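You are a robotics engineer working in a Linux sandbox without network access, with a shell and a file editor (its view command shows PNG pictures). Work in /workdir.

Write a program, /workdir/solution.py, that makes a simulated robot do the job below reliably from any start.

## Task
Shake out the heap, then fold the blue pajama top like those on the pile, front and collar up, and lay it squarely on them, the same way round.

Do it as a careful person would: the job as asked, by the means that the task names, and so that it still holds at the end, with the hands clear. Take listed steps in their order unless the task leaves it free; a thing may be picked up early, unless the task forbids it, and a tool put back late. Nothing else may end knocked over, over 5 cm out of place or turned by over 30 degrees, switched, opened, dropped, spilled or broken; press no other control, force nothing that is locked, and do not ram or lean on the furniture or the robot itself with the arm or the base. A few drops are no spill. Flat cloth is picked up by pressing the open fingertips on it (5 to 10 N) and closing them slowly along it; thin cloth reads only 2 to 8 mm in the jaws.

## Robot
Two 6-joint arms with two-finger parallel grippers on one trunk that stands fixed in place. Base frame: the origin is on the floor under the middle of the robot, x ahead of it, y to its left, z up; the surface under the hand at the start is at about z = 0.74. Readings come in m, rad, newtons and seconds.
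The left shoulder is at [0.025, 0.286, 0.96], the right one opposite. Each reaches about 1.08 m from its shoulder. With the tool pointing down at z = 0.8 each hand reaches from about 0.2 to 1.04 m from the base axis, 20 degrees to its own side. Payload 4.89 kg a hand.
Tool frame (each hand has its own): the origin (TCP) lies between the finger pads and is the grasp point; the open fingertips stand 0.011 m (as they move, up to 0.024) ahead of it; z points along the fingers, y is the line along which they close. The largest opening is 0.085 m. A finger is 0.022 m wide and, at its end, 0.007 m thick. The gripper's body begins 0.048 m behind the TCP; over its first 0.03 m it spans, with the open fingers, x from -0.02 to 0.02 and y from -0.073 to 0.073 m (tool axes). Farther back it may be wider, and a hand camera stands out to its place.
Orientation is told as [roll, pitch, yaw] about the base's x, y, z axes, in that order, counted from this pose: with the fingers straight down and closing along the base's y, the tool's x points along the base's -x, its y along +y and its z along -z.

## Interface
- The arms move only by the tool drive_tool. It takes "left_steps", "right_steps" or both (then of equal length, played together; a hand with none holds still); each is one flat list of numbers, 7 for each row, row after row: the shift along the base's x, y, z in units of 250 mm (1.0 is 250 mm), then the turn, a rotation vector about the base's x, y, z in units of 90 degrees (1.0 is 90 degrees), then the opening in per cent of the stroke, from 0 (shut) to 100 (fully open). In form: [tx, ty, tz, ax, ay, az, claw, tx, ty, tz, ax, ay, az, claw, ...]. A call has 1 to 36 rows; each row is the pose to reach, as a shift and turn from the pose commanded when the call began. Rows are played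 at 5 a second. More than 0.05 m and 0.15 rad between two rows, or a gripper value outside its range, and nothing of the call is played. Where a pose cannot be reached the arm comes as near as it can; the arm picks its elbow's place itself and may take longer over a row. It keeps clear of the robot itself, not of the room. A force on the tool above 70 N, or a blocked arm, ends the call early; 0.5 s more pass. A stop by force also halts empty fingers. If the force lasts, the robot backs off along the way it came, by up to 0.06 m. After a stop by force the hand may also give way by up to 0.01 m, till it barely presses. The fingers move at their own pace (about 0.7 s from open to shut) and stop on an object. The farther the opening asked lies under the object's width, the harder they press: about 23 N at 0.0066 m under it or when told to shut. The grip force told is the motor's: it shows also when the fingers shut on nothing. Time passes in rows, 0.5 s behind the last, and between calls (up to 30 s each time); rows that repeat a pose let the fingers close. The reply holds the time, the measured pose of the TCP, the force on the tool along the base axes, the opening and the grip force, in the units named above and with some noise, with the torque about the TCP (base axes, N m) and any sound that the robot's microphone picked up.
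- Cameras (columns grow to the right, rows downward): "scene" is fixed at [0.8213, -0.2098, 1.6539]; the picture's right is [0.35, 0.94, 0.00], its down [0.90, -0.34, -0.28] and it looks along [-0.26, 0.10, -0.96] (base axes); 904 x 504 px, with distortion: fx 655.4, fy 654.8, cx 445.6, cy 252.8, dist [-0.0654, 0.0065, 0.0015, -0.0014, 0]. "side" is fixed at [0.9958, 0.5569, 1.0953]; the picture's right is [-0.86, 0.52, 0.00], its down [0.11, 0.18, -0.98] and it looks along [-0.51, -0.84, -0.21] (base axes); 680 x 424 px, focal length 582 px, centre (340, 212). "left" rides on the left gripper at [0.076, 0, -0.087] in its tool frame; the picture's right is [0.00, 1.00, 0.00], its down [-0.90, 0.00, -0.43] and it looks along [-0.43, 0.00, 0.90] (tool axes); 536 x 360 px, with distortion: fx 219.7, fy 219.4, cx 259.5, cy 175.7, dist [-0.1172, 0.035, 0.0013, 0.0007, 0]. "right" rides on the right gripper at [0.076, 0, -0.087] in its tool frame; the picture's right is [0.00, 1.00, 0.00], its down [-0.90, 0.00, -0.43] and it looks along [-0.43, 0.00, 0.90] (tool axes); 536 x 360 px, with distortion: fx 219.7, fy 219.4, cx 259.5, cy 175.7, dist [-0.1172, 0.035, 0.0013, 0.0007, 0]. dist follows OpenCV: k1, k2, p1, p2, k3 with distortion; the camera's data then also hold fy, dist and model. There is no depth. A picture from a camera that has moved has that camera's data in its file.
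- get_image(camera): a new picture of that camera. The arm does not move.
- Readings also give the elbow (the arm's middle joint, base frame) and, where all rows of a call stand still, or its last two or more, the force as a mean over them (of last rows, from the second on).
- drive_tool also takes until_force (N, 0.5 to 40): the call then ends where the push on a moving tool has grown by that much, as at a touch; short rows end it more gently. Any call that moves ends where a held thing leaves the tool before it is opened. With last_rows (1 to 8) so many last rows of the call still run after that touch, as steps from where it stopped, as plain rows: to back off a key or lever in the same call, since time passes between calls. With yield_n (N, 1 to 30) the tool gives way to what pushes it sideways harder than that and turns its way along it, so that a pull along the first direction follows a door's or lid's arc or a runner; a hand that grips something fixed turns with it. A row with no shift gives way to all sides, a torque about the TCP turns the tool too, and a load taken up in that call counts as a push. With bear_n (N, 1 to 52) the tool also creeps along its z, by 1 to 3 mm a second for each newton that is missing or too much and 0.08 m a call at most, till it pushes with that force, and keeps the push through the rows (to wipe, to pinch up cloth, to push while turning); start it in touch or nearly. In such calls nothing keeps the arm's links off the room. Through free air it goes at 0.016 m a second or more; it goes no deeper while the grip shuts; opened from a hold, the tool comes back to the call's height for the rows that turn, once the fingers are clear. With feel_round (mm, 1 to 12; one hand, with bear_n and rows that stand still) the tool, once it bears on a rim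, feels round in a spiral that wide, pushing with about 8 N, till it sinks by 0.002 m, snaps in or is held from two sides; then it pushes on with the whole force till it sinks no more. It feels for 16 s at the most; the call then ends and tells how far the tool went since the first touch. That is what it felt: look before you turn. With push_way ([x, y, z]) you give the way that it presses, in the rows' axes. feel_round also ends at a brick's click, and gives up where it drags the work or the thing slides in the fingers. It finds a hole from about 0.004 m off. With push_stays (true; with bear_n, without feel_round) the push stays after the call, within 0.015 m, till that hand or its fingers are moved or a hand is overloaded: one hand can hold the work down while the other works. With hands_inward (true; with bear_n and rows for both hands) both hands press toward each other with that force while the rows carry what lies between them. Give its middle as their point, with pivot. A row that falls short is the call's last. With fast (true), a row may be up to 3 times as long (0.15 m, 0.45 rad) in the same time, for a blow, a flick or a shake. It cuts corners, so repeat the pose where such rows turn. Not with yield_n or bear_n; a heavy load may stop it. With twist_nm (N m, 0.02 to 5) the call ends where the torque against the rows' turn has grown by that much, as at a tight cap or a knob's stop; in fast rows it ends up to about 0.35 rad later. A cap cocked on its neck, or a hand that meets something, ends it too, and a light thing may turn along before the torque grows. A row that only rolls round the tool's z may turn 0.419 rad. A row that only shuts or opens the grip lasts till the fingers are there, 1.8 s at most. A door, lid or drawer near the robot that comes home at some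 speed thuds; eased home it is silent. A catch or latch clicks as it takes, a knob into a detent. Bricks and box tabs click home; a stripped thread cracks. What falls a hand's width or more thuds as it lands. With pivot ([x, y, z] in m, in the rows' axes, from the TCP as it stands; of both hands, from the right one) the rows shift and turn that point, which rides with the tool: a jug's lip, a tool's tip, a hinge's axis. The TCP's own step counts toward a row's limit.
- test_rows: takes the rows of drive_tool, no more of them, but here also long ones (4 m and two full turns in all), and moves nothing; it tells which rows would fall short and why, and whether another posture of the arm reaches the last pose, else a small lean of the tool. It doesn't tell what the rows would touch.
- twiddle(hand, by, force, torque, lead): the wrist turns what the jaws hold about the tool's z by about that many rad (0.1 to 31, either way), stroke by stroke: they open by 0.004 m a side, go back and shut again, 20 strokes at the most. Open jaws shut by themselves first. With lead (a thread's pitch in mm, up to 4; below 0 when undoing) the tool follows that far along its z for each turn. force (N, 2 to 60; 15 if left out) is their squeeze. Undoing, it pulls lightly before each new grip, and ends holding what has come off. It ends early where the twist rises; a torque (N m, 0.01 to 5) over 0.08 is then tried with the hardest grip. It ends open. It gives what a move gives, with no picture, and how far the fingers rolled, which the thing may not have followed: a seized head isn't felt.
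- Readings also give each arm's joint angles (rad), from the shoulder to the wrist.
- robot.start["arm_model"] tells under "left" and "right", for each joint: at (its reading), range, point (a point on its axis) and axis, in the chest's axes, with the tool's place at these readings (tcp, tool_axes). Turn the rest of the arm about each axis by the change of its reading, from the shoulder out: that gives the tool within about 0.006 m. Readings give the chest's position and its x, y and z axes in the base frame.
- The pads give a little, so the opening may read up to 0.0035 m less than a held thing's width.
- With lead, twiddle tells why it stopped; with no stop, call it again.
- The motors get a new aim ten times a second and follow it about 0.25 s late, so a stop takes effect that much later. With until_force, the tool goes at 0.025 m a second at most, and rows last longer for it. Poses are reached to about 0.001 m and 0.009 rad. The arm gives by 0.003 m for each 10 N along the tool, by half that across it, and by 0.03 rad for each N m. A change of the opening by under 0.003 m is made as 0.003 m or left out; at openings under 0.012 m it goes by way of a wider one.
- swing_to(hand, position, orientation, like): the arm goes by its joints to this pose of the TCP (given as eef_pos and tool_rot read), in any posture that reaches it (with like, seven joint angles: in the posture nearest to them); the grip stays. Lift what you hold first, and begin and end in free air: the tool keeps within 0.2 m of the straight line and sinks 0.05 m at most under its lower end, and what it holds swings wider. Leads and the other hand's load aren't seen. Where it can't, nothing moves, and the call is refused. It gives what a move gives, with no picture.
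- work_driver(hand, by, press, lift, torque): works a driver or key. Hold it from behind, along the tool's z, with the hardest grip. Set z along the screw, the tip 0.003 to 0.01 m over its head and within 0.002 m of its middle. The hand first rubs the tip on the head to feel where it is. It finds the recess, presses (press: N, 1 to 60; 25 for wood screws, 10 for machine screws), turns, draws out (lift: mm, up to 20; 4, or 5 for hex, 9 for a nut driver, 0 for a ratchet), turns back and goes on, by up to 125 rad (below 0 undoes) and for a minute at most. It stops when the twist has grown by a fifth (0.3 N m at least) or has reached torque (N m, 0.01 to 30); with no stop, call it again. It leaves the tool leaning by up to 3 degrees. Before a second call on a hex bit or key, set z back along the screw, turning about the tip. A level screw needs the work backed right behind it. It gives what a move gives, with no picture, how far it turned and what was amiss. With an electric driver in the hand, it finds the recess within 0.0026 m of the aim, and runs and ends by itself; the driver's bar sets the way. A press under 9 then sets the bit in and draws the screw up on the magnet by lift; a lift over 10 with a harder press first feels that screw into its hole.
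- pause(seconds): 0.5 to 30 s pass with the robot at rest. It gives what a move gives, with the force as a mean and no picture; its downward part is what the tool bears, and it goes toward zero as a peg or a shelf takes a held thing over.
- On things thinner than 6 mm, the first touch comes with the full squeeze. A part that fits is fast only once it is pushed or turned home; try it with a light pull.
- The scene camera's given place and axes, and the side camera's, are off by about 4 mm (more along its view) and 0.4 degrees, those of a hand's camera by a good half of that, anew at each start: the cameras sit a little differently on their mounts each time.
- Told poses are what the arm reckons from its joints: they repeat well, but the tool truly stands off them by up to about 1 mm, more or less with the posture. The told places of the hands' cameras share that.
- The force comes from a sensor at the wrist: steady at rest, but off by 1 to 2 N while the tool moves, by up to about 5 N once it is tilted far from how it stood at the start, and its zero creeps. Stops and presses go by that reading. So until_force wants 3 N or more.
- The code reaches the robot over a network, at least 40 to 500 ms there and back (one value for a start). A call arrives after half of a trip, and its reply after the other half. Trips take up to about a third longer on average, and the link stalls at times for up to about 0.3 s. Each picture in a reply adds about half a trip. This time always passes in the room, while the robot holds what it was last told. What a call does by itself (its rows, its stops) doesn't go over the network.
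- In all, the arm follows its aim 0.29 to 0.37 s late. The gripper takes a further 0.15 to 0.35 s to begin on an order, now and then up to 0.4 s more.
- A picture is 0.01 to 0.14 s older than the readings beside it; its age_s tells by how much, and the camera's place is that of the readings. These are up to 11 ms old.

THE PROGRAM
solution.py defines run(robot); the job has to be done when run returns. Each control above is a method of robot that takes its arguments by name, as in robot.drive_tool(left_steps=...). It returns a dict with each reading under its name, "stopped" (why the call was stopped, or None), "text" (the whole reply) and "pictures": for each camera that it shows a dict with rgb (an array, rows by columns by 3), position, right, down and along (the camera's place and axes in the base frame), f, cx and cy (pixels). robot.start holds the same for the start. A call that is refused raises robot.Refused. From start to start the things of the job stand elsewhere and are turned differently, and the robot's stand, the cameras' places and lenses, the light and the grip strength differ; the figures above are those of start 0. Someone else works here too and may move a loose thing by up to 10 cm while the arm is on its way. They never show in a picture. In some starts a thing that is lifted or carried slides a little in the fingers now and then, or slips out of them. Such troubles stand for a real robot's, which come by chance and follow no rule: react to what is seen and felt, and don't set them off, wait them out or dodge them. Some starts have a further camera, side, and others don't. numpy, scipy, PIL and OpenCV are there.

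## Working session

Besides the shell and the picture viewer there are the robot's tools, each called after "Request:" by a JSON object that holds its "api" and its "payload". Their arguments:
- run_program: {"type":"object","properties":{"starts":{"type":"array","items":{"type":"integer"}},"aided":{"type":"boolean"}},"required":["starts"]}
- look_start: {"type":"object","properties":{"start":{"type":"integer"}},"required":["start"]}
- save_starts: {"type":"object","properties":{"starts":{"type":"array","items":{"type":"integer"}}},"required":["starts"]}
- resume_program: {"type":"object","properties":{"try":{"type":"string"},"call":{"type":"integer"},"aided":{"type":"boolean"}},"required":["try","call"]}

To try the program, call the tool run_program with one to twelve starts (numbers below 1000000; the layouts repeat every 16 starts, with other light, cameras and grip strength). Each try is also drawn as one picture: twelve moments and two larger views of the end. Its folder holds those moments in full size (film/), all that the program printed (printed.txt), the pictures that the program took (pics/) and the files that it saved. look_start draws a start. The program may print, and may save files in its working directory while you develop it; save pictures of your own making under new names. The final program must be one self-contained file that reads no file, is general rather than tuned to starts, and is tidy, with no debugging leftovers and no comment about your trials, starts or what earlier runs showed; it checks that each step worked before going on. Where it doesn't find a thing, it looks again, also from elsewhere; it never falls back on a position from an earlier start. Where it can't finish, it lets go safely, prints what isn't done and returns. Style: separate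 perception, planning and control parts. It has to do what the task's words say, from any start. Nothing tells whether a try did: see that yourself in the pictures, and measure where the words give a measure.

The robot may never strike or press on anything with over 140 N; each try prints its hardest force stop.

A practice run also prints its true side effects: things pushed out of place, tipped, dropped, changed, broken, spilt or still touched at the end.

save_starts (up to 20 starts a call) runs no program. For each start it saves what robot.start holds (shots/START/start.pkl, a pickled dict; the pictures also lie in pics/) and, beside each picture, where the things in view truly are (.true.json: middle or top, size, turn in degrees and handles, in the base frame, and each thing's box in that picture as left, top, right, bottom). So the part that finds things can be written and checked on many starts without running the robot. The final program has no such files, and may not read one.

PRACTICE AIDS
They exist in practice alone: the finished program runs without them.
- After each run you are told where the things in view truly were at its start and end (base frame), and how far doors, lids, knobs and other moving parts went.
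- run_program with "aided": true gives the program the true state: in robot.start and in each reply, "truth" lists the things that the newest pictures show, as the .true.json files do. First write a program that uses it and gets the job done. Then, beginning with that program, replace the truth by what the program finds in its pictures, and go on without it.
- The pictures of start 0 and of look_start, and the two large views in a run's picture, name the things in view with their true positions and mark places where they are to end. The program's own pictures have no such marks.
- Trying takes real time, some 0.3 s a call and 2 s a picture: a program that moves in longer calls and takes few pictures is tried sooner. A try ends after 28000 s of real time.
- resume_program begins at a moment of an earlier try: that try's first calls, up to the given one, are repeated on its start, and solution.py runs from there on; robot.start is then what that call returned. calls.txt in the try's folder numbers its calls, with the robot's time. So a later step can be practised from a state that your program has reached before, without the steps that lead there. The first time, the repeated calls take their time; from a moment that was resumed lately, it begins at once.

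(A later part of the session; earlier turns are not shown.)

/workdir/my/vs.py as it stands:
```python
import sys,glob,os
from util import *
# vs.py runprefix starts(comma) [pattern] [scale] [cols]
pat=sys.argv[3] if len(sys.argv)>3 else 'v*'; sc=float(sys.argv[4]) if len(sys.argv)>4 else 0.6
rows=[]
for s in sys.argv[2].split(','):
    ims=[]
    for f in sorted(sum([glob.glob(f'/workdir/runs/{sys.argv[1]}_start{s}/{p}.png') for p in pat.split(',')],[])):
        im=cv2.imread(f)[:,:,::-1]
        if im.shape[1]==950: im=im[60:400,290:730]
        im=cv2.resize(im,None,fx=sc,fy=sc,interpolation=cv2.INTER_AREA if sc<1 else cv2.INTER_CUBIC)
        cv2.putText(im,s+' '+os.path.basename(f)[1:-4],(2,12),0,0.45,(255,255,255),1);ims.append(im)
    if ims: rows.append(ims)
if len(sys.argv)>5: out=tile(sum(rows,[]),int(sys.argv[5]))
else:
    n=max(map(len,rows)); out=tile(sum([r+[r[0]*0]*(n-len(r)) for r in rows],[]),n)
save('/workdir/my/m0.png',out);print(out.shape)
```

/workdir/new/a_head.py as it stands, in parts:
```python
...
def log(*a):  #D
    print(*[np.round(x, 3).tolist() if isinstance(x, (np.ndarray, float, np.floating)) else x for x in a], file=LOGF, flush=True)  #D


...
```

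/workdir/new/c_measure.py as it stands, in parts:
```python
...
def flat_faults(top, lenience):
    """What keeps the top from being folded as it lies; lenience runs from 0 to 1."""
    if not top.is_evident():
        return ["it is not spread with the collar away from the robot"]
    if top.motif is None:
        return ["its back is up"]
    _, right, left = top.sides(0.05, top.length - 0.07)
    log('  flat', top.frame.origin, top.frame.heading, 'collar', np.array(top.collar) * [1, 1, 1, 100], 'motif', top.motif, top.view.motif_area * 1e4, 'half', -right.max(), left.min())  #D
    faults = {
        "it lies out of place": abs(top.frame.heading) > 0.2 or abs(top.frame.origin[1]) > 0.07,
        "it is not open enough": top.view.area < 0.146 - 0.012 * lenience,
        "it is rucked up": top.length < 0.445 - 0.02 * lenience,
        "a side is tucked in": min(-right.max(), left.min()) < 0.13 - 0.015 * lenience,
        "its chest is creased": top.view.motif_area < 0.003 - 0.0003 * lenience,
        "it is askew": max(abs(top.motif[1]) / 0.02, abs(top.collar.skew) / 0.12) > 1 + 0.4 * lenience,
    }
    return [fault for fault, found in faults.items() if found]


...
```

View /workdir/my/m0.png

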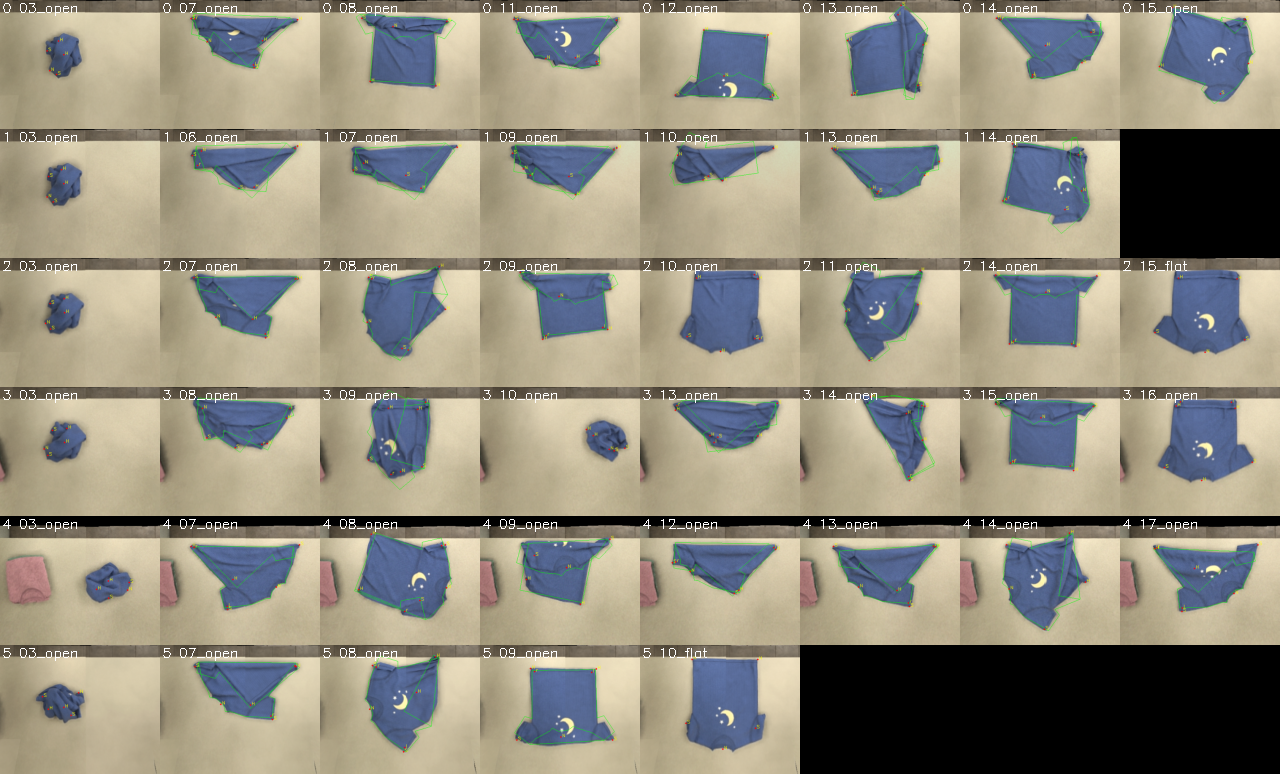

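```bash
cd /workdir/runs; for s in 0 1 2 3 4 5; do echo == $s; grep -E "^v.*(open|flat|trail)|->|chord|lie|MISHAP" 008_start$s/log.txt | sed -E 's/ cpu.*//; s/^  lie ([0-9.]+) (\w+).*/lie \1 \2/; s/it is not spread with the collar away from the robot/-/; s/#[0-9]+ //' | tr '\n' ' ' | sed -E 's/ (v[0-9]+ (open|flat))/\n\1/g; s/v[0-9]+ trail t=[0-9]+ +//g; s/ +/ /g'; echo; done
```

```text
== 0
 stop stopped in row 4 (right hand): the force on the tool changed by as much as was asked; the commanded pose now lies on the row's line, as far along as the tool got ('right', [0.761, -0.64, 0.765], [0.7611, -0.6405, 0.7918])
v03 open t=13 -> hang ['-'] chord 0.414 chord 0.418 chord 0.468 lie 0.812 True
v07 open t=81 -> ('tips', True) ['-'] stop stopped in row 2 (right hand): the force on the tool changed by as much as was asked; the commanded pose now lies on the row's line, as far along as the tool got ('left', [0.762, 0.265, 1.2], [0.7621, 0.2208, 1.199]) ('right', [0.762, -0.265, 1.2], [0.7618, -0.2197, 1.1997]) lie 0.873 False
v08 open t=106 -> hang ['-'] chord 0.436 chord 0.463 lie 0.884 True
v11 open t=158 -> ('sleeves', False) ['-'] stop stopped in row 2 (right hand): the force on the tool changed by as much as was asked; the commanded pose now lies on the row's line, as far along as the tool got ('left', [0.762, 0.26, 1.16], [0.7614, 0.2525, 1.1604]) ('right', [0.762, -0.26, 1.16], [0.7624, -0.2523, 1.1604]) lie 0.912 False
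v12 open t=183 -> ('side', False) ['-'] stop stopped in row 2 (left hand): the force on the tool changed by as much as was asked; the commanded pose now lies on the row's line, as far along as the tool got ('left', [0.762, 0.225, 1.21], [0.7623, 0.1748, 1.2099]) ('right', [0.762, -0.225, 1.21], [0.7615, -0.1748, 1.2099]) lie 0.891 False
v13 open t=209 -> ('tips', True) ['-'] stop stopped in row 2 (left hand): the force on the tool changed by as much as was asked; the commanded pose now lies on the row's line, as far along as the tool got ('left', [0.762, 0.265, 1.2], [0.7622, 0.2493, 1.1998]) ('right', [0.762, -0.265, 1.2], [0.7609, -0.2491, 1.1998]) lie 0.941 False
v14 open t=236 -> ('side', True) ['-'] stop stopped in row 3 (right hand): the force on the tool changed by as much as was asked; the commanded pose now lies on the row's line, as far along as the tool got ('left', [0.762, 0.225, 1.21], [0.7615, 0.1973, 1.2105]) ('right', [0.762, -0.225, 1.21], [0.7617, -0.1965, 1.2104]) lie 0.921 True
v15 open t=262 -> hang ['-'] chord 0.506 END ['the top is not shaken out, folded and laid on the pile', 'it did not come to lie flat in many attempts'] 298.4 
== 1
 stop stopped in row 4 (right hand): the force on the tool changed by as much as was asked; the commanded pose now lies on the row's line, as far along as the tool got ('right', [0.749, -0.611, 0.765], [0.7487, -0.6109, 0.7928])
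v03 open t=13 -> hang ['-'] chord 0.432 chord 0.489 lie 0.744 True
v06 open t=70 -> ('tips', True) ['-'] lie 0.842 True
v07 open t=95 -> hang ['-'] chord 0.492 lie 0.872 True
v09 open t=140 -> ('tips', True) ['-'] stop stopped in row 2 (left hand): the force on the tool changed by as much as was asked; the commanded pose now lies on the row's line, as far along as the tool got ('left', [0.764, 0.265, 1.2], [0.7643, 0.2494, 1.2004]) ('right', [0.764, -0.265, 1.2], [0.764, -0.2491, 1.1997]) lie 0.657 False
v10 open t=169 -> hang ['-'] chord 0.435 chord 0.516 lie 0.937 False
v13 open t=231 -> ('side', True) ['-'] stop stopped in row 2 (right hand): the force on the tool changed by as much as was asked; the commanded pose now lies on the row's line, as far along as the tool got ('left', [0.764, 0.225, 1.21], [0.7647, 0.1806, 1.2099]) ('right', [0.764, -0.225, 1.21], [0.764, -0.1808, 1.2099]) lie 0.904 True
v14 open t=258 -> ('hem', True) ['-'] stop stopped in row 2 (right hand): the force on the tool changed by as much as was asked; the commanded pose now lies on the row's line, as far along as the tool got ('left', [0.764, 0.165, 1.25], [0.763, 0.1425, 1.2498]) ('right', [0.764, -0.165, 1.25], [0.7634, -0.1431, 1.2502]) END ['the top is not shaken out, folded and laid on the pile', 'it did not come to lie flat in many attempts'] 282.8 
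== 2
 stop stopped in row 4 (right hand): the force on the tool changed by as much as was asked; the commanded pose now lies on the row's line, as far along as the tool got ('right', [0.773, -0.601, 0.765], [0.7727, -0.6007, 0.7921])
v03 open t=16 -> hang ['-'] chord 0.419 chord 0.407 chord 0.512 lie 0.959 False
v07 open t=84 -> ('side', True) ['-'] stop stopped in row 3 (left hand): the force on the tool changed by as much as was asked; the commanded pose now lies on the row's line, as far along as the tool got ('left', [0.762, 0.225, 1.21], [0.762, 0.1936, 1.2095]) ('right', [0.762, -0.225, 1.21], [0.7617, -0.1946, 1.2094]) lie 0.863 False
v08 open t=110 -> ('tips', True) ['-'] stop stopped in row 2 (left hand): the force on the tool changed by as much as was asked; the commanded pose now lies on the row's line, as far along as the tool got ('left', [0.762, 0.265, 1.2], [0.762, 0.2292, 1.2009]) ('right', [0.762, -0.265, 1.2], [0.7629, -0.2298, 1.2]) lie 0.914 False
v09 open t=140 -> ('hem', True) ['-'] stop stopped in row 1 (left hand): the force on the tool changed by as much as was asked; the commanded pose now lies on the row's line, as far along as the tool got ('left', [0.762, 0.165, 1.25], [0.762, 0.152, 1.2497]) ('right', [0.762, -0.165, 1.25], [0.7611, -0.1518, 1.2499]) lie 1.0 False
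v10 open t=163 -> ('side', True) ['its back is up'] stop stopped in row 2 (right hand): the force on the tool changed by as much as was asked; the commanded pose now lies on the row's line, as far along as the tool got ('left', [0.762, 0.225, 1.21], [0.7617, 0.1848, 1.2097]) ('right', [0.762, -0.225, 1.21], [0.7622, -0.1844, 1.2103]) lie 0.877 True
v11 open t=190 -> hang ['-'] chord 0.444 chord 0.459 lie 0.928 False
v14 open t=244 -> ('hem', True) ['-'] stop stopped in row 1 (left hand): the force on the tool changed by as much as was asked; the commanded pose now lies on the row's line, as far along as the tool got ('left', [0.762, 0.165, 1.25], [0.7623, 0.1537, 1.2504]) ('right', [0.762, -0.165, 1.25], [0.7618, -0.1556, 1.2498])
v15 flat t=268 MISHAP the chest is creased, it is too narrow END ['the top is not shaken out, folded and laid on the pile', 'it did not come to lie flat in many attempts'] 317.7 
== 3
 stop stopped in row 4 (right hand): the force on the tool changed by as much as was asked; the commanded pose now lies on the row's line, as far along as the tool got ('right', [0.859, -0.543, 0.765], [0.8596, -0.5424, 0.7919])
v03 open t=15 -> hang ['-'] chord 0.42 chord 0.382 chord 0.36 chord 0.465 stop stopped in row 2 (right hand): the force on the tool changed by as much as was asked; the commanded pose now lies on the row's line, as far along as the tool got ('left', [0.76, 0.265, 1.2], [0.7591, 0.2578, 1.1998]) ('right', [0.76, -0.265, 1.2], [0.7597, -0.2582, 1.2004]) lie 0.893 False
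v08 open t=93 -> ('hem', True) ['-'] stop stopped in row 1 (right hand): the force on the tool changed by as much as was asked; the commanded pose now lies on the row's line, as far along as the tool got ('left', [0.76, 0.165, 1.25], [0.7606, 0.1222, 1.2504]) ('right', [0.76, -0.165, 1.25], [0.7602, -0.1234, 1.2496]) lie 0.843 True
v09 open t=116 -> ('tips', True) ['-'] stop stopped in row 3 (left hand): the force on the tool changed by as much as was asked; the commanded pose now lies on the row's line, as far along as the tool got ('left', [0.76, 0.265, 1.2], [0.7592, 0.2481, 1.2002]) ('right', [0.76, -0.265, 1.2], [0.76, -0.2469, 1.1995]) MISHAP the top slipped out of a hand
v10 open t=142 -> hang ['-'] chord 0.454 chord 0.493 lie 0.886 False
v13 open t=194 -> ('side', True) ['-'] stop stopped in row 2 (left hand): the force on the tool changed by as much as was asked; the commanded pose now lies on the row's line, as far along as the tool got ('left', [0.76, 0.225, 1.21], [0.7603, 0.1502, 1.2096]) ('right', [0.76, -0.225, 1.21], [0.7598, -0.1499, 1.2111]) lie 0.757 False
v14 open t=219 -> ('tips', True) ['-'] stop stopped in row 3 (right hand): the force on the tool changed by as much as was asked; the commanded pose now lies on the row's line, as far along as the tool got ('left', [0.76, 0.265, 1.2], [0.7597, 0.2596, 1.2005]) ('right', [0.76, -0.265, 1.2], [0.7599, -0.2586, 1.1998]) lie 0.937 False
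v15 open t=243 -> ('hem', True) ['-'] stop stopped in row 2 (right hand): the force on the tool changed by as much as was asked; the commanded pose now lies on the row's line, as far along as the tool got ('left', [0.76, 0.165, 1.25], [0.7602, 0.1558, 1.2497]) ('right', [0.76, -0.165, 1.25], [0.7611, -0.1559, 1.2492]) lie 1.0 True
v16 open t=266 -> ('hem', True) ['it is rucked up'] stop stopped in row 2 (left hand): the force on the tool changed by as much as was asked; the commanded pose now lies on the row's line, as far along as the tool got ('left', [0.76, 0.165, 1.25], [0.7598, 0.1353, 1.25]) ('right', [0.76, -0.165, 1.25], [0.7594, -0.1347, 1.2498]) END ['the top is not shaken out, folded and laid on the pile', 'it did not come to lie flat in many attempts'] 288.6 
== 4
 stop stopped in row 4 (right hand): the force on the tool changed by as much as was asked; the commanded pose now lies on the row's line, as far along as the tool got ('right', [0.801, -0.293, 0.765], [0.8013, -0.294, 0.7919])
v03 open t=12 -> hang ['-'] chord 0.411 chord 0.5 lie 0.95 False
v07 open t=75 -> ('side', True) ['-'] stop stopped in row 3 (left hand): the force on the tool changed by as much as was asked; the commanded pose now lies on the row's line, as far along as the tool got ('left', [0.814, 0.225, 1.21], [0.814, 0.2082, 1.2103]) ('right', [0.814, -0.225, 1.21], [0.8142, -0.207, 1.2094]) lie 0.924 True
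v08 open t=99 -> ('tips', True) ['-'] stop stopped in row 2 (left hand): the force on the tool changed by as much as was asked; the commanded pose now lies on the row's line, as far along as the tool got ('left', [0.814, 0.265, 1.2], [0.814, 0.2258, 1.2002]) ('right', [0.814, -0.265, 1.2], [0.8134, -0.2269, 1.1996]) lie 0.858 False
v09 open t=119 -> hang ['-'] chord 0.463 chord 0.503 lie 0.865 True
v12 open t=169 -> ('tips', True) ['-'] lie 0.924 False
v13 open t=192 -> ('side', True) ['-'] stop stopped in row 3 (left hand): the force on the tool changed by as much as was asked; the commanded pose now lies on the row's line, as far along as the tool got ('left', [0.814, 0.225, 1.21], [0.8138, 0.1974, 1.2097]) ('right', [0.814, -0.225, 1.21], [0.8141, -0.1987, 1.2106]) lie 0.871 True
v14 open t=216 -> hang ['-'] chord 0.416 chord 0.51 lie 0.912 True
v17 open t=270 -> ('side', False) ['-'] stop stopped in row 3 (left hand): the force on the tool changed by as much as was asked; the commanded pose now lies on the row's line, as far along as the tool got ('left', [0.814, 0.225, 1.21], [0.8135, 0.2087, 1.2109]) ('right', [0.814, -0.225, 1.21], [0.8144, -0.2074, 1.2098]) MISHAP the top slipped out of a hand END ['the top is not shaken out, folded and laid on the pile', 'it did not come to lie flat in many attempts'] 305.0 
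== 5
 stop stopped in row 5 (right hand): the force on the tool changed by as much as was asked; the commanded pose now lies on the row's line, as far along as the tool got ('right', [0.855, -0.576, 0.765], [0.8548, -0.5763, 0.7914])
v03 open t=16 -> hang ['-'] chord 0.392 chord 0.328 chord 0.487 lie 0.956 False
v07 open t=89 -> ('side', True) ['-'] stop stopped in row 3 (left hand): the force on the tool changed by as much as was asked; the commanded pose now lies on the row's line, as far along as the tool got ('left', [0.762, 0.225, 1.21], [0.7628, 0.1792, 1.2094]) ('right', [0.762, -0.225, 1.21], [0.7623, -0.1798, 1.2105]) lie 0.904 True
v08 open t=111 -> ('sleeves', False) ['-'] stop stopped in row 2 (right hand): the force on the tool changed by as much as was asked; the commanded pose now lies on the row's line, as far along as the tool got ('left', [0.762, 0.26, 1.16], [0.761, 0.2447, 1.16]) ('right', [0.762, -0.26, 1.16], [0.7618, -0.2437, 1.1593]) lie 0.928 True
v09 open t=143 -> ('hem', True) ['-'] stop stopped in row 1 (right hand): the force on the tool changed by as much as was asked; the commanded pose now lies on the row's line, as far along as the tool got ('left', [0.762, 0.165, 1.25], [0.7619, 0.1516, 1.2504]) ('right', [0.762, -0.165, 1.25], [0.7617, -0.1522, 1.2514])
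v10 flat t=168 
```

```bash
cd /workdir/my; cat > lg.py <<'E'
import sys,re
for s in sys.argv[2].split(','):
    print('==',s);line=''
    for l in open(f'/workdir/runs/{sys.argv[1]}_start{s}/log.txt'):
        l=l.rstrip()
        if 'as much as was asked' in l: continue
        if re.match(r'v\d+ (open|flat)',l): print(line);line=re.sub(r' cpu.*|#\d+ ','',l)
        elif l.startswith('  chord'): line+=' c'+l[8:]
        elif l.startswith('  lie'): line+=' | lie '+' '.join(l.split()[1:3])+' '+''.join('-' if x=='None' else 'x' for x in re.findall(r'None|\[[-0-9., ]+\]',l.split(None,3)[3]))
        elif l.startswith('  ->'): line+=l.replace("'it is not spread with the collar away from the robot'",'')
        elif re.match(r'  MISHAP|  stop|END|RESULT|  REFUSED',l): line+=' !'+l[:140]
        elif l.startswith('  taut'): line+=' span %.2f'%(lambda m:float(m[0].split(',')[1])-float(m[1].split(',')[1]))(re.findall(r' p\[(.*?)\]',l))
    print(line)
E
python3 lg.py 008 6,7,8,9,13,14 | cut -c1-200 | uniq | grep -v "flat t=.*shoulder"; python3 vs.py 008 0,1,2,3 'v0[4-9]*open*,v1*open*' 0.8 5
```

```text
== 6

v03 open t=13  -> hang [] c0.373 c0.444 c0.478 span 0.53 | lie 0.888 True xxxx
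v07 open t=84  -> ('side', True) [] span 0.29 | lie 0.898 True xx-x
v08 open t=104  -> ('hem', True) [] span 0.26 | lie 1.0 True xxxx
v09 open t=122  -> ('sleeves', False) ['it is not open enough', 'it is askew'] span 0.40
== 7

v03 open t=13  -> hang [] c0.387 c0.526 span 0.53 | lie 0.947 True -xxx
v06 open t=66  -> ('sleeves', False) [] span 0.52 | lie 0.926 True xxxx
v07 open t=85  -> ('hem', True) [] span 0.31
v08 flat t=108 !RESULT ['something sticks out', 'the collar is not in the middle'] !END ['something sticks out', 'the collar is not in the middle'] 210.7
== 8

v03 open t=16  -> hang [] c0.377 c0.419 c0.445 span 0.48 | lie 0.786 True -xxx
v08 open t=94  -> ('tips', True) [] span 0.48 !  MISHAP the top slipped out of a hand
v09 open t=120  -> hang [] c0.487 span 0.53 | lie 0.88 True xxxx
v11 open t=161  -> ('tips', True) [] span 0.53 | lie 0.736 True xxxx
v12 open t=187  -> hang [] c0.419 c0.452 span 0.53
v15 open t=238  -> hang [] c0.425 c0.435 c0.433 c0.415 c0.476 span 0.53 !END ['the top is not shaken out, folded and laid on the pile', 'it did not come to lie flat in many attempts'] 349.0
== 9

v03 open t=15  -> hang [] !  MISHAP a pinch came up empty
v04 open t=26  -> hang [] c0.414 c0.481 span 0.52 | lie 0.759 False xxxx
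v07 open t=77  -> ('tips', True) [] span 0.53 | lie 0.8 True xxxx
v08 open t=100  -> hang [] c0.413 c0.504 span 0.53 | lie 0.923 False xx--
v11 open t=153  -> ('side', True) [] span 0.41 | lie 0.947 True x-xx
v12 open t=180  -> ('hem', True) [] span 0.29
v13 flat t=207 !RESULT [] !END [] 334.6
== 13

v03 open t=12  -> hang [] c0.382 c0.328 c0.467 span 0.53 | lie 0.928 True xxxx
v07 open t=78  -> ('side', False) [] span 0.41 | lie 0.935 True xx-x
v08 open t=109  -> ('side', False) [] span 0.40 | lie 0.932 True xxx-
v09 open t=137  -> ('side', False) [] span 0.40 | lie 0.926 True xxx-
v10 open t=159  -> ('side', False) [] span 0.40 | lie 0.899 True xx--
v11 open t=184  -> ('side', False) [] span 0.39 | lie 0.908 True xx--
v12 open t=205  -> ('side', False) [] span 0.41 | lie 0.913 True xxx-
v13 open t=230  -> ('side', False) [] span 0.40
v14 open t=251  -> hang [] c0.49 span 0.53 !END ['the top is not shaken out, folded and laid on the pile', 'it did not come to lie flat in many attempts'] 287.1
== 14

v03 open t=14  -> hang [] c0.399 c0.396 c0.33 c0.448 span 0.53 | lie 0.838 True xxxx
v08 open t=99  -> ('tips', True) [] span 0.49 | lie 0.932 False xx-x
v09 open t=128  -> ('hem', True) [] span 0.28 | lie 1.0 False xxxx
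v10 open t=147  -> ('sleeves', False) ['its back is up'] span 0.46 | lie 0.917 False xx-x
v11 open t=172  -> ('side', False) ['its back is up'] span 0.38 | lie 0.932 True xxxx
v12 open t=200  -> ('sleeves', False) [] span 0.46 | lie 0.908 False xxxx
v13 open t=225  -> ('side', False) [] span 0.40 | lie 0.913 False xxxx
v14 open t=254  -> ('sleeves', False) [] span 0.44
v15 open t=283  -> hang [] c0.471 span 0.53 !END ['the top is not shaken out, folded and laid on the pile', 'it did not come to lie flat in many attempts'] 325.9
(1632, 1680, 3)
```

View /workdir/my/m0.png

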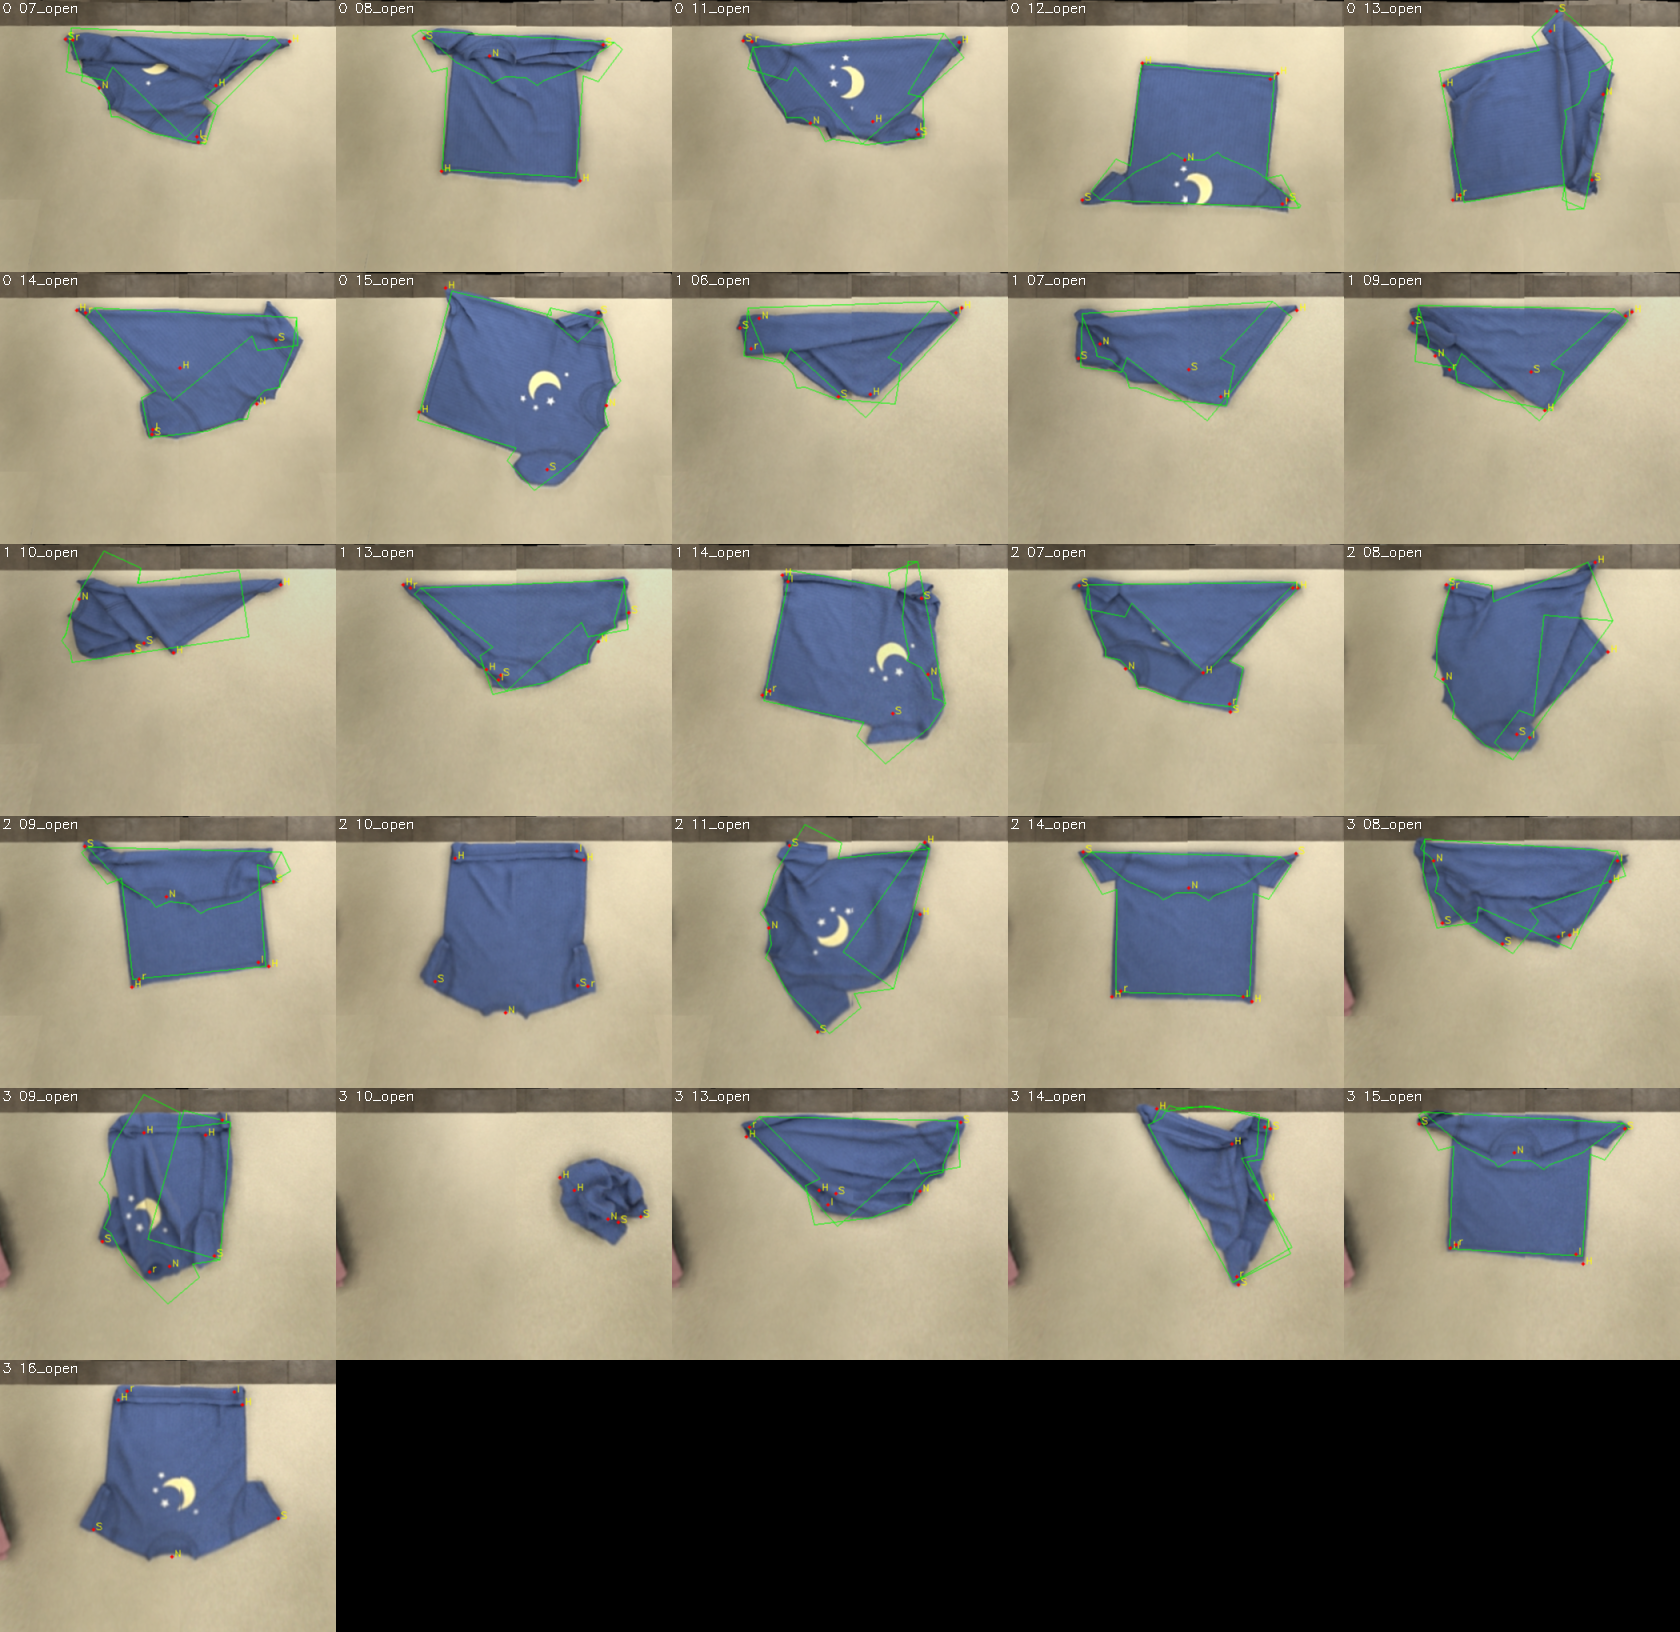

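```bash
cd /workdir; ls; wc -l new/*.py; cat new/a_head.py new/b_see.py
```

```text
__pycache__
my
new
pics
runs
shots
solution.py
src
start0
   83 new/a_head.py
  238 new/b_see.py
  165 new/c_measure.py
  388 new/d_plan.py
  457 new/e_control.py
 1331 total
"""Shakes out the blue pajama top, folds it like those on the pile and lays it on them.

The top is opened by hanging it from its corners until it lies front up with the hem toward the
robot. Its sides are folded under, and it is lifted at its middle, which halves it. It only stays
square when both hands lay it down, so the pile is slid within reach of both for that moment and
then slid back to where it stood.
"""
from collections import namedtuple

import cv2
import numpy as np
from scipy.optimize import minimize
from scipy.spatial.transform import Rotation

HANDS = ("left", "right")
SIDE = {"left": 1, "right": -1}
OTHER = {"left": "right", "right": "left"}
TABLE_Z = 0.74
OPEN = 0.085
# Seconds after which no further attempt is begun, and what one attempt takes.
TIME_ALLOWED = 1200
TIME_FOR_A_FOLD = 250
TIME_ALLOWED = 280  #D
NOT_FOLDED = "the top is not shaken out, folded and laid on the pile"

cv2.setNumThreads(1)
import time  #D
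LOGF = open('log.txt', 'a')  #D
def log(*a):  #D
    print(*[np.round(x, 3).tolist() if isinstance(x, (np.ndarray, float, np.floating)) else x for x in a], file=LOGF, flush=True)  #D


def unit(v):
    return np.asarray(v, float) / max(np.linalg.norm(v), 1e-9)


def angle_of(v):
    return np.arctan2(v[1], v[0])


def direction(angle):
    return np.array([np.cos(angle), np.sin(angle)])


def left_of(v):
    return np.array([-v[1], v[0]])


def turning(angle):
    return np.column_stack([direction(angle), left_of(direction(angle))])


def wrap(angle):
    return (angle + np.pi) % (2 * np.pi) - np.pi


def distance(p, q):
    return float(np.linalg.norm(np.subtract(p, q)))


class Frame:
    """A place and heading on the table: along runs toward the collar, across to the left of that."""

    def __init__(self, origin, heading):
        self.origin, self.heading = np.array(origin, float), float(heading)
        self.along = direction(heading)
        self.across = left_of(self.along)

    def point(self, along, across=0.0):
        return self.origin + along * self.along + across * self.across

    def local(self, points):
        return ((np.asarray(points) - self.origin) @ turning(self.heading)).T


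class Mishap(Exception):
    """A step did not work, and may be tried again."""


class Unfinished(Exception):
    """The job cannot be finished."""


# ======================================================================================
# Perception
# ======================================================================================

GRID_ORIGIN = np.array([0.36, -0.95])
GRID_STEP = 0.002
GRID_X, GRID_Y = np.meshgrid(
    np.arange(GRID_ORIGIN[0], 1.26, GRID_STEP, dtype=np.float32),
    np.arange(GRID_ORIGIN[1], 0.65, GRID_STEP, dtype=np.float32),
    indexing="ij",
)
TABLE_COLOUR = np.array([200.0, 188.0, 158.0])
# The rounded, shaded edges of a folded top make it look this much smaller on each side.
EDGE_ROUNDING = 0.006


def points_of(mask):
    return np.argwhere(mask) * GRID_STEP + GRID_ORIGIN


def cell_of(point):
    return np.round((np.asarray(point) - GRID_ORIGIN) / GRID_STEP).astype(int)


def shrunk(mask, metres):
    size = 2 * round(metres / GRID_STEP) + 1
    return cv2.erode(mask.astype(np.uint8), np.ones((size, size), np.uint8)) > 0


def largest_patch(mask):
    """The largest connected part of a mask, with its holes filled."""
    mask = cv2.morphologyEx(mask.astype(np.uint8), cv2.MORPH_OPEN, np.ones((3, 3), np.uint8))
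    contours = cv2.findContours(mask, cv2.RETR_EXTERNAL, cv2.CHAIN_APPROX_SIMPLE)[0]
    patch = np.zeros_like(mask)
    if contours:
        cv2.drawContours(patch, [max(contours, key=cv2.contourArea)], -1, 1, -1)
    return patch > 0


def rectify(picture, z):
    """A hand camera's picture laid on the plane at height z, and how finely it shows each cell."""
    rays = np.dstack([GRID_X, GRID_Y, np.full_like(GRID_X, z)]) - np.float32(picture["position"])
    rays = cv2.transform(rays, np.float32([picture["right"], picture["down"], picture["along"]]))
    depth = np.maximum(rays[..., 2], 1e-3)
    x, y = rays[..., 0] / depth, rays[..., 1] / depth
    r2 = np.minimum(x * x + y * y, 9)
    k1, k2, p1, p2, k3 = map(float, picture.get("dist", np.zeros(5)))
    scale = 1 + r2 * (k1 + r2 * (k2 + r2 * k3))
    x, y = (x * scale + 2 * p1 * x * y + p2 * (r2 + 2 * x * x),
            y * scale + 2 * p2 * x * y + p1 * (r2 + 2 * y * y))
    u = np.float32(picture["f"] * x + picture["cx"])
    v = np.float32(picture.get("fy", picture["f"]) * y + picture["cy"])
    rows, columns = picture["rgb"].shape[:2]
    inside = (r2 < 3) & (u > 1) & (v > 1) & (u < columns - 2) & (v < rows - 2)
    x = np.abs(x)
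    fingers = (y > 0.58) | ((y > 0.12) & (x > 0.32) & ((y > 0.35) | (x < 0.39 + 0.75 * y)))
    fineness = (inside & ~fingers) * (depth * np.sqrt(1 + r2)) ** -1.5
    return cv2.remap(picture["rgb"], u, v, cv2.INTER_LINEAR), fineness


class TopView:
    """The table from straight above, put together from hand-camera pictures."""

    def __init__(self, pictures, z):
        self.pictures = pictures
        self.image = np.zeros(GRID_X.shape + (3,), np.float32)
        best = np.zeros(GRID_X.shape)
        middle = (np.abs(GRID_X - 0.85) < 0.25) & (np.abs(GRID_Y + 0.12) < 0.48)
        for picture in pictures:
            image, fineness = rectify(picture, z)
            sample = image[(fineness > 0) & middle][::9].astype(float)
            if len(sample) > 100:
                table = np.median(sample[sample[:, 1] >= np.percentile(sample[:, 1], 60)], axis=0)
                finer = fineness > best
                self.image[finer] = image[finer] * TABLE_COLOUR / np.maximum(table, 1)
                best = np.maximum(best, fineness)
        self.seen = best > 0
        r, g, b = np.moveaxis(self.image + 3, 2, 0)
        blue = (b - r - np.maximum(0, 2 * g - r - b)) / (b + r)
        pink = np.minimum((r + b - 2 * g) / (r + b + 2 * g), (r - g) / (r + g))
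        self.cloth = largest_patch(cv2.GaussianBlur(blue, (0, 0), 0.8) > 0.10)
        self.pink = cv2.GaussianBlur(pink, (0, 0), 1) > 0.05
        self.motif = shrunk(self.cloth, 0.006) & (r > 150)
        self.points = points_of(self.cloth)
        self.area = len(self.points) * GRID_STEP**2
        self.motif_area = self.motif.sum() * GRID_STEP**2
        self.motif_centre = points_of(self.motif).mean(0) if self.motif_area > 0.0005 else None


def find_table_edge(view):
    """The x of the table's near edge: the first step in brightness from the top toward the robot."""
    row, column = cell_of(view.points.mean(0))
    steps = []
    for picture in view.pictures:
        image, fineness = rectify(picture, TABLE_Z)
        level = np.log(cv2.GaussianBlur(image.astype(np.float32), (0, 0), 1.2).sum(-1) + 20)
        level[~shrunk((fineness > 0) & ~view.cloth, 0.01)] = np.nan
        steps.append((np.roll(level, -2, 0) - np.roll(level, 2, 0))[:, column - 150:column + 150])
    profile = [abs(np.nanmedian(s)) if np.isfinite(s).sum() > 20 else 0 for s in np.hstack(steps)]
    for i in range(row - 30, 0, -1):
        if profile[i] > 0.07 and profile[i] >= profile[i - 1]:
            return GRID_ORIGIN[0] + i * GRID_STEP
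    return None


Corner = namedtuple("Corner", "point inward bluntness")


def outline_corners(mask, radius=0.024):
    """Every point of the outline, with the share of a disc round it that is cloth."""
    contours = cv2.findContours(mask.astype(np.uint8), cv2.RETR_EXTERNAL, cv2.CHAIN_APPROX_NONE)[0]
    cells = max(contours, key=len)[:, 0, ::-1]
    k = round(radius / GRID_STEP)
    disc = np.argwhere(np.hypot(*np.mgrid[-k:k + 1, -k:k + 1]) <= k)
    filled = np.pad(mask, k)[cells[:, None, 0] + disc[:, 0], cells[:, None, 1] + disc[:, 1]]
    return [Corner(cell * GRID_STEP + GRID_ORIGIN, unit(f @ (disc - k)), f.mean())
            for cell, f in zip(cells, filled)]


def sharp_tips(corners):
    tips = []
    for corner in sorted(corners, key=lambda c: c.bluntness):
        if corner.bluntness < 0.45 and all(distance(corner.point, t.point) > 0.05 for t in tips):
            tips.append(corner)
    return tips


def corner_near(corners, point, within=0.07):
    near = [c for c in corners if c.bluntness < 0.42 and distance(c.point, point) < within]
    return min(near, key=lambda c: c.bluntness + 2 * distance(c.point, point), default=None)


# The top lying flat, as (along, across) from its middle: hem corner, armpit, cuff, sleeve tip,
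# shoulder and collar of one half; then the other half, so that it runs counterclockwise.
HALF_OUTLINE = np.array([[-0.23, -0.167], [0.025, -0.171], [0.013, -0.208], [0.098, -0.263],
                         [0.188, -0.150], [0.222, -0.070], [0.235, -0.057], [0.216, -0.025]])
OUTLINE = np.vstack([HALF_OUTLINE, HALF_OUTLINE[::-1] * [1, -1]])
# Hem corner, sleeve tip, sleeve tip, hem corner, and last the motif on the chest.
LANDMARKS = np.vstack([OUTLINE[[0, 3, 12, 15]], [0.085, 0.0]])

Lie = namedtuple("Lie", "match corners front_up")


class ShapeFitter:
    """Explains an outline as the top with one straight fold, and so names its corners."""

    CELL, SIZE, TURNS = 0.004, 180, np.arange(72) * np.pi / 36

    def __init__(self):
        self.folds = np.array([(way, offset) for offset in np.arange(0.01, 0.27, 0.02)
                               for way in np.arange(0, 2 * np.pi, np.pi / 24)])
        shapes = [self.folded(*fold) for fold in self.folds]
        centres, radii = zip(*(self.radii(self.drawn(parts)) for parts, _, _ in shapes))
        self.centres, self.profiles = np.array(centres), np.float32(radii)
        self.motifs = np.array([marks[4] for _, marks, _ in shapes]) - self.centres

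    @staticmethod
    def folded(way, offset):
        """The body and the flap, the landmarks, and how far each of these lay beyond the fold."""
        normal = direction(way)
        parts = []
        for side in (1, -1):
            beyond = side * (OUTLINE @ normal - offset)
            part = []
            for i, point in enumerate(OUTLINE):
                if beyond[i - 1] * beyond[i] < 0:
                    part.append(point + (OUTLINE[i - 1] - point) * beyond[i] / (beyond[i] - beyond[i - 1]))
                if beyond[i] <= 0:
                    part.append(point)
            parts.append(np.reshape(part, (-1, 2)))
        parts[1] = parts[1] - 2 * np.outer(parts[1] @ normal - offset, normal)
        beyond = LANDMARKS @ normal - offset
        return parts, LANDMARKS - 2 * np.outer(np.maximum(beyond, 0), normal), beyond

    def drawn(self, parts):
        image = np.zeros((self.SIZE, self.SIZE), np.uint8)
        for part in parts:
            if len(part) > 2:
                cv2.fillPoly(image, [np.int32((part / self.CELL + self.SIZE / 2)[:, ::-1] * 16)], 1, shift=4)
        return image

    def radii(self, image):
        """The shape's centre, and how much of each ray from there is covered."""
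        moments = cv2.moments(image, True)
        centre = np.array([moments["m01"], moments["m10"]]) / moments["m00"]
        rays = np.arange(self.SIZE // 2)[:, None, None] * direction(self.TURNS).T
        cells = np.clip(np.round(rays + centre).astype(int), 0, self.SIZE - 1)
        return (centre - self.SIZE / 2) * self.CELL, image[cells[..., 0], cells[..., 1]].sum(0) * self.CELL

    def placed(self, x):
        parts, marks, beyond = self.folded(x[0], x[1])
        turn = turning(x[2]).T
        return [part @ turn + x[3:] for part in parts], marks @ turn + x[3:], beyond

    def fit(self, view):
        centre = view.points.mean(0)
        motif = None if view.motif_centre is None else view.motif_centre - centre
        span = (np.arange(self.SIZE) - self.SIZE / 2) * self.CELL
        u, v = np.meshgrid(*((span + c) / GRID_STEP for c in (centre - GRID_ORIGIN)[::-1]))
        seen = cv2.remap(view.cloth.astype(np.uint8), np.float32(u), np.float32(v), cv2.INTER_NEAREST)
        weight = np.minimum(6, sum(cv2.distanceTransform(m, cv2.DIST_L2, 3) for m in (seen, 1 - seen)))

        def cost(x):
            parts, marks, _ = self.placed(x)
            miss = 0 if motif is None else max(0, distance(marks[4], motif) - 0.03)
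            return float(weight[self.drawn(parts) != seen].sum()) + 30000 * miss

        profile = np.float32(self.radii(seen)[1])
        errors = np.column_stack([np.abs(self.profiles - np.roll(profile, -k)).mean(1) for k in range(72)])
        if motif is not None:
            for k, turn in enumerate(self.TURNS):
                errors[:, k] += 0.1 * np.linalg.norm(self.motifs @ turning(turn).T - motif, axis=1)
        results, tried = [], []
        for index in np.argsort(errors, axis=None)[:600]:
            i, k = divmod(index, 72)
            x = np.r_[self.folds[i], self.TURNS[k], -turning(self.TURNS[k]) @ self.centres[i]]
            marks = self.placed(x)[1][:4]
            if all(min(np.abs(marks - t).max(), np.abs(marks[::-1] - t).max()) > 0.09 for t in tried):
                tried.append(marks)
                simplex = x + np.vstack([np.zeros(5), np.diag([0.1, 0.015, 0.08, 0.01, 0.01])])
                results.append(minimize(cost, x, method="Nelder-Mead",
                                        options={"initial_simplex": simplex, "maxfev": 120}))
                if len(results) == 8:
                    break
        parts, marks, beyond = self.placed(min(results, key=lambda r: r.fun).x)
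        model = self.drawn(parts)
        outline = outline_corners(view.cloth)
        corners = []
        for mark, d in zip(marks[:4], beyond):
            other = np.float32(parts[0 if d > 0 else 1])
            hidden = (abs(d) > 0.06 and len(other) > 2
                      and cv2.pointPolygonTest(other, tuple(map(float, mark)), True) > 0.015)
            corners.append(None if hidden else corner_near(outline, mark + centre))
        front_up = (motif is not None) == (beyond[4] < 0.03)
        view.polys = [p + centre for p in parts if len(p) > 2]  #D
        return Lie((model & seen).sum() / (model | seen).sum(), corners, front_up)
```

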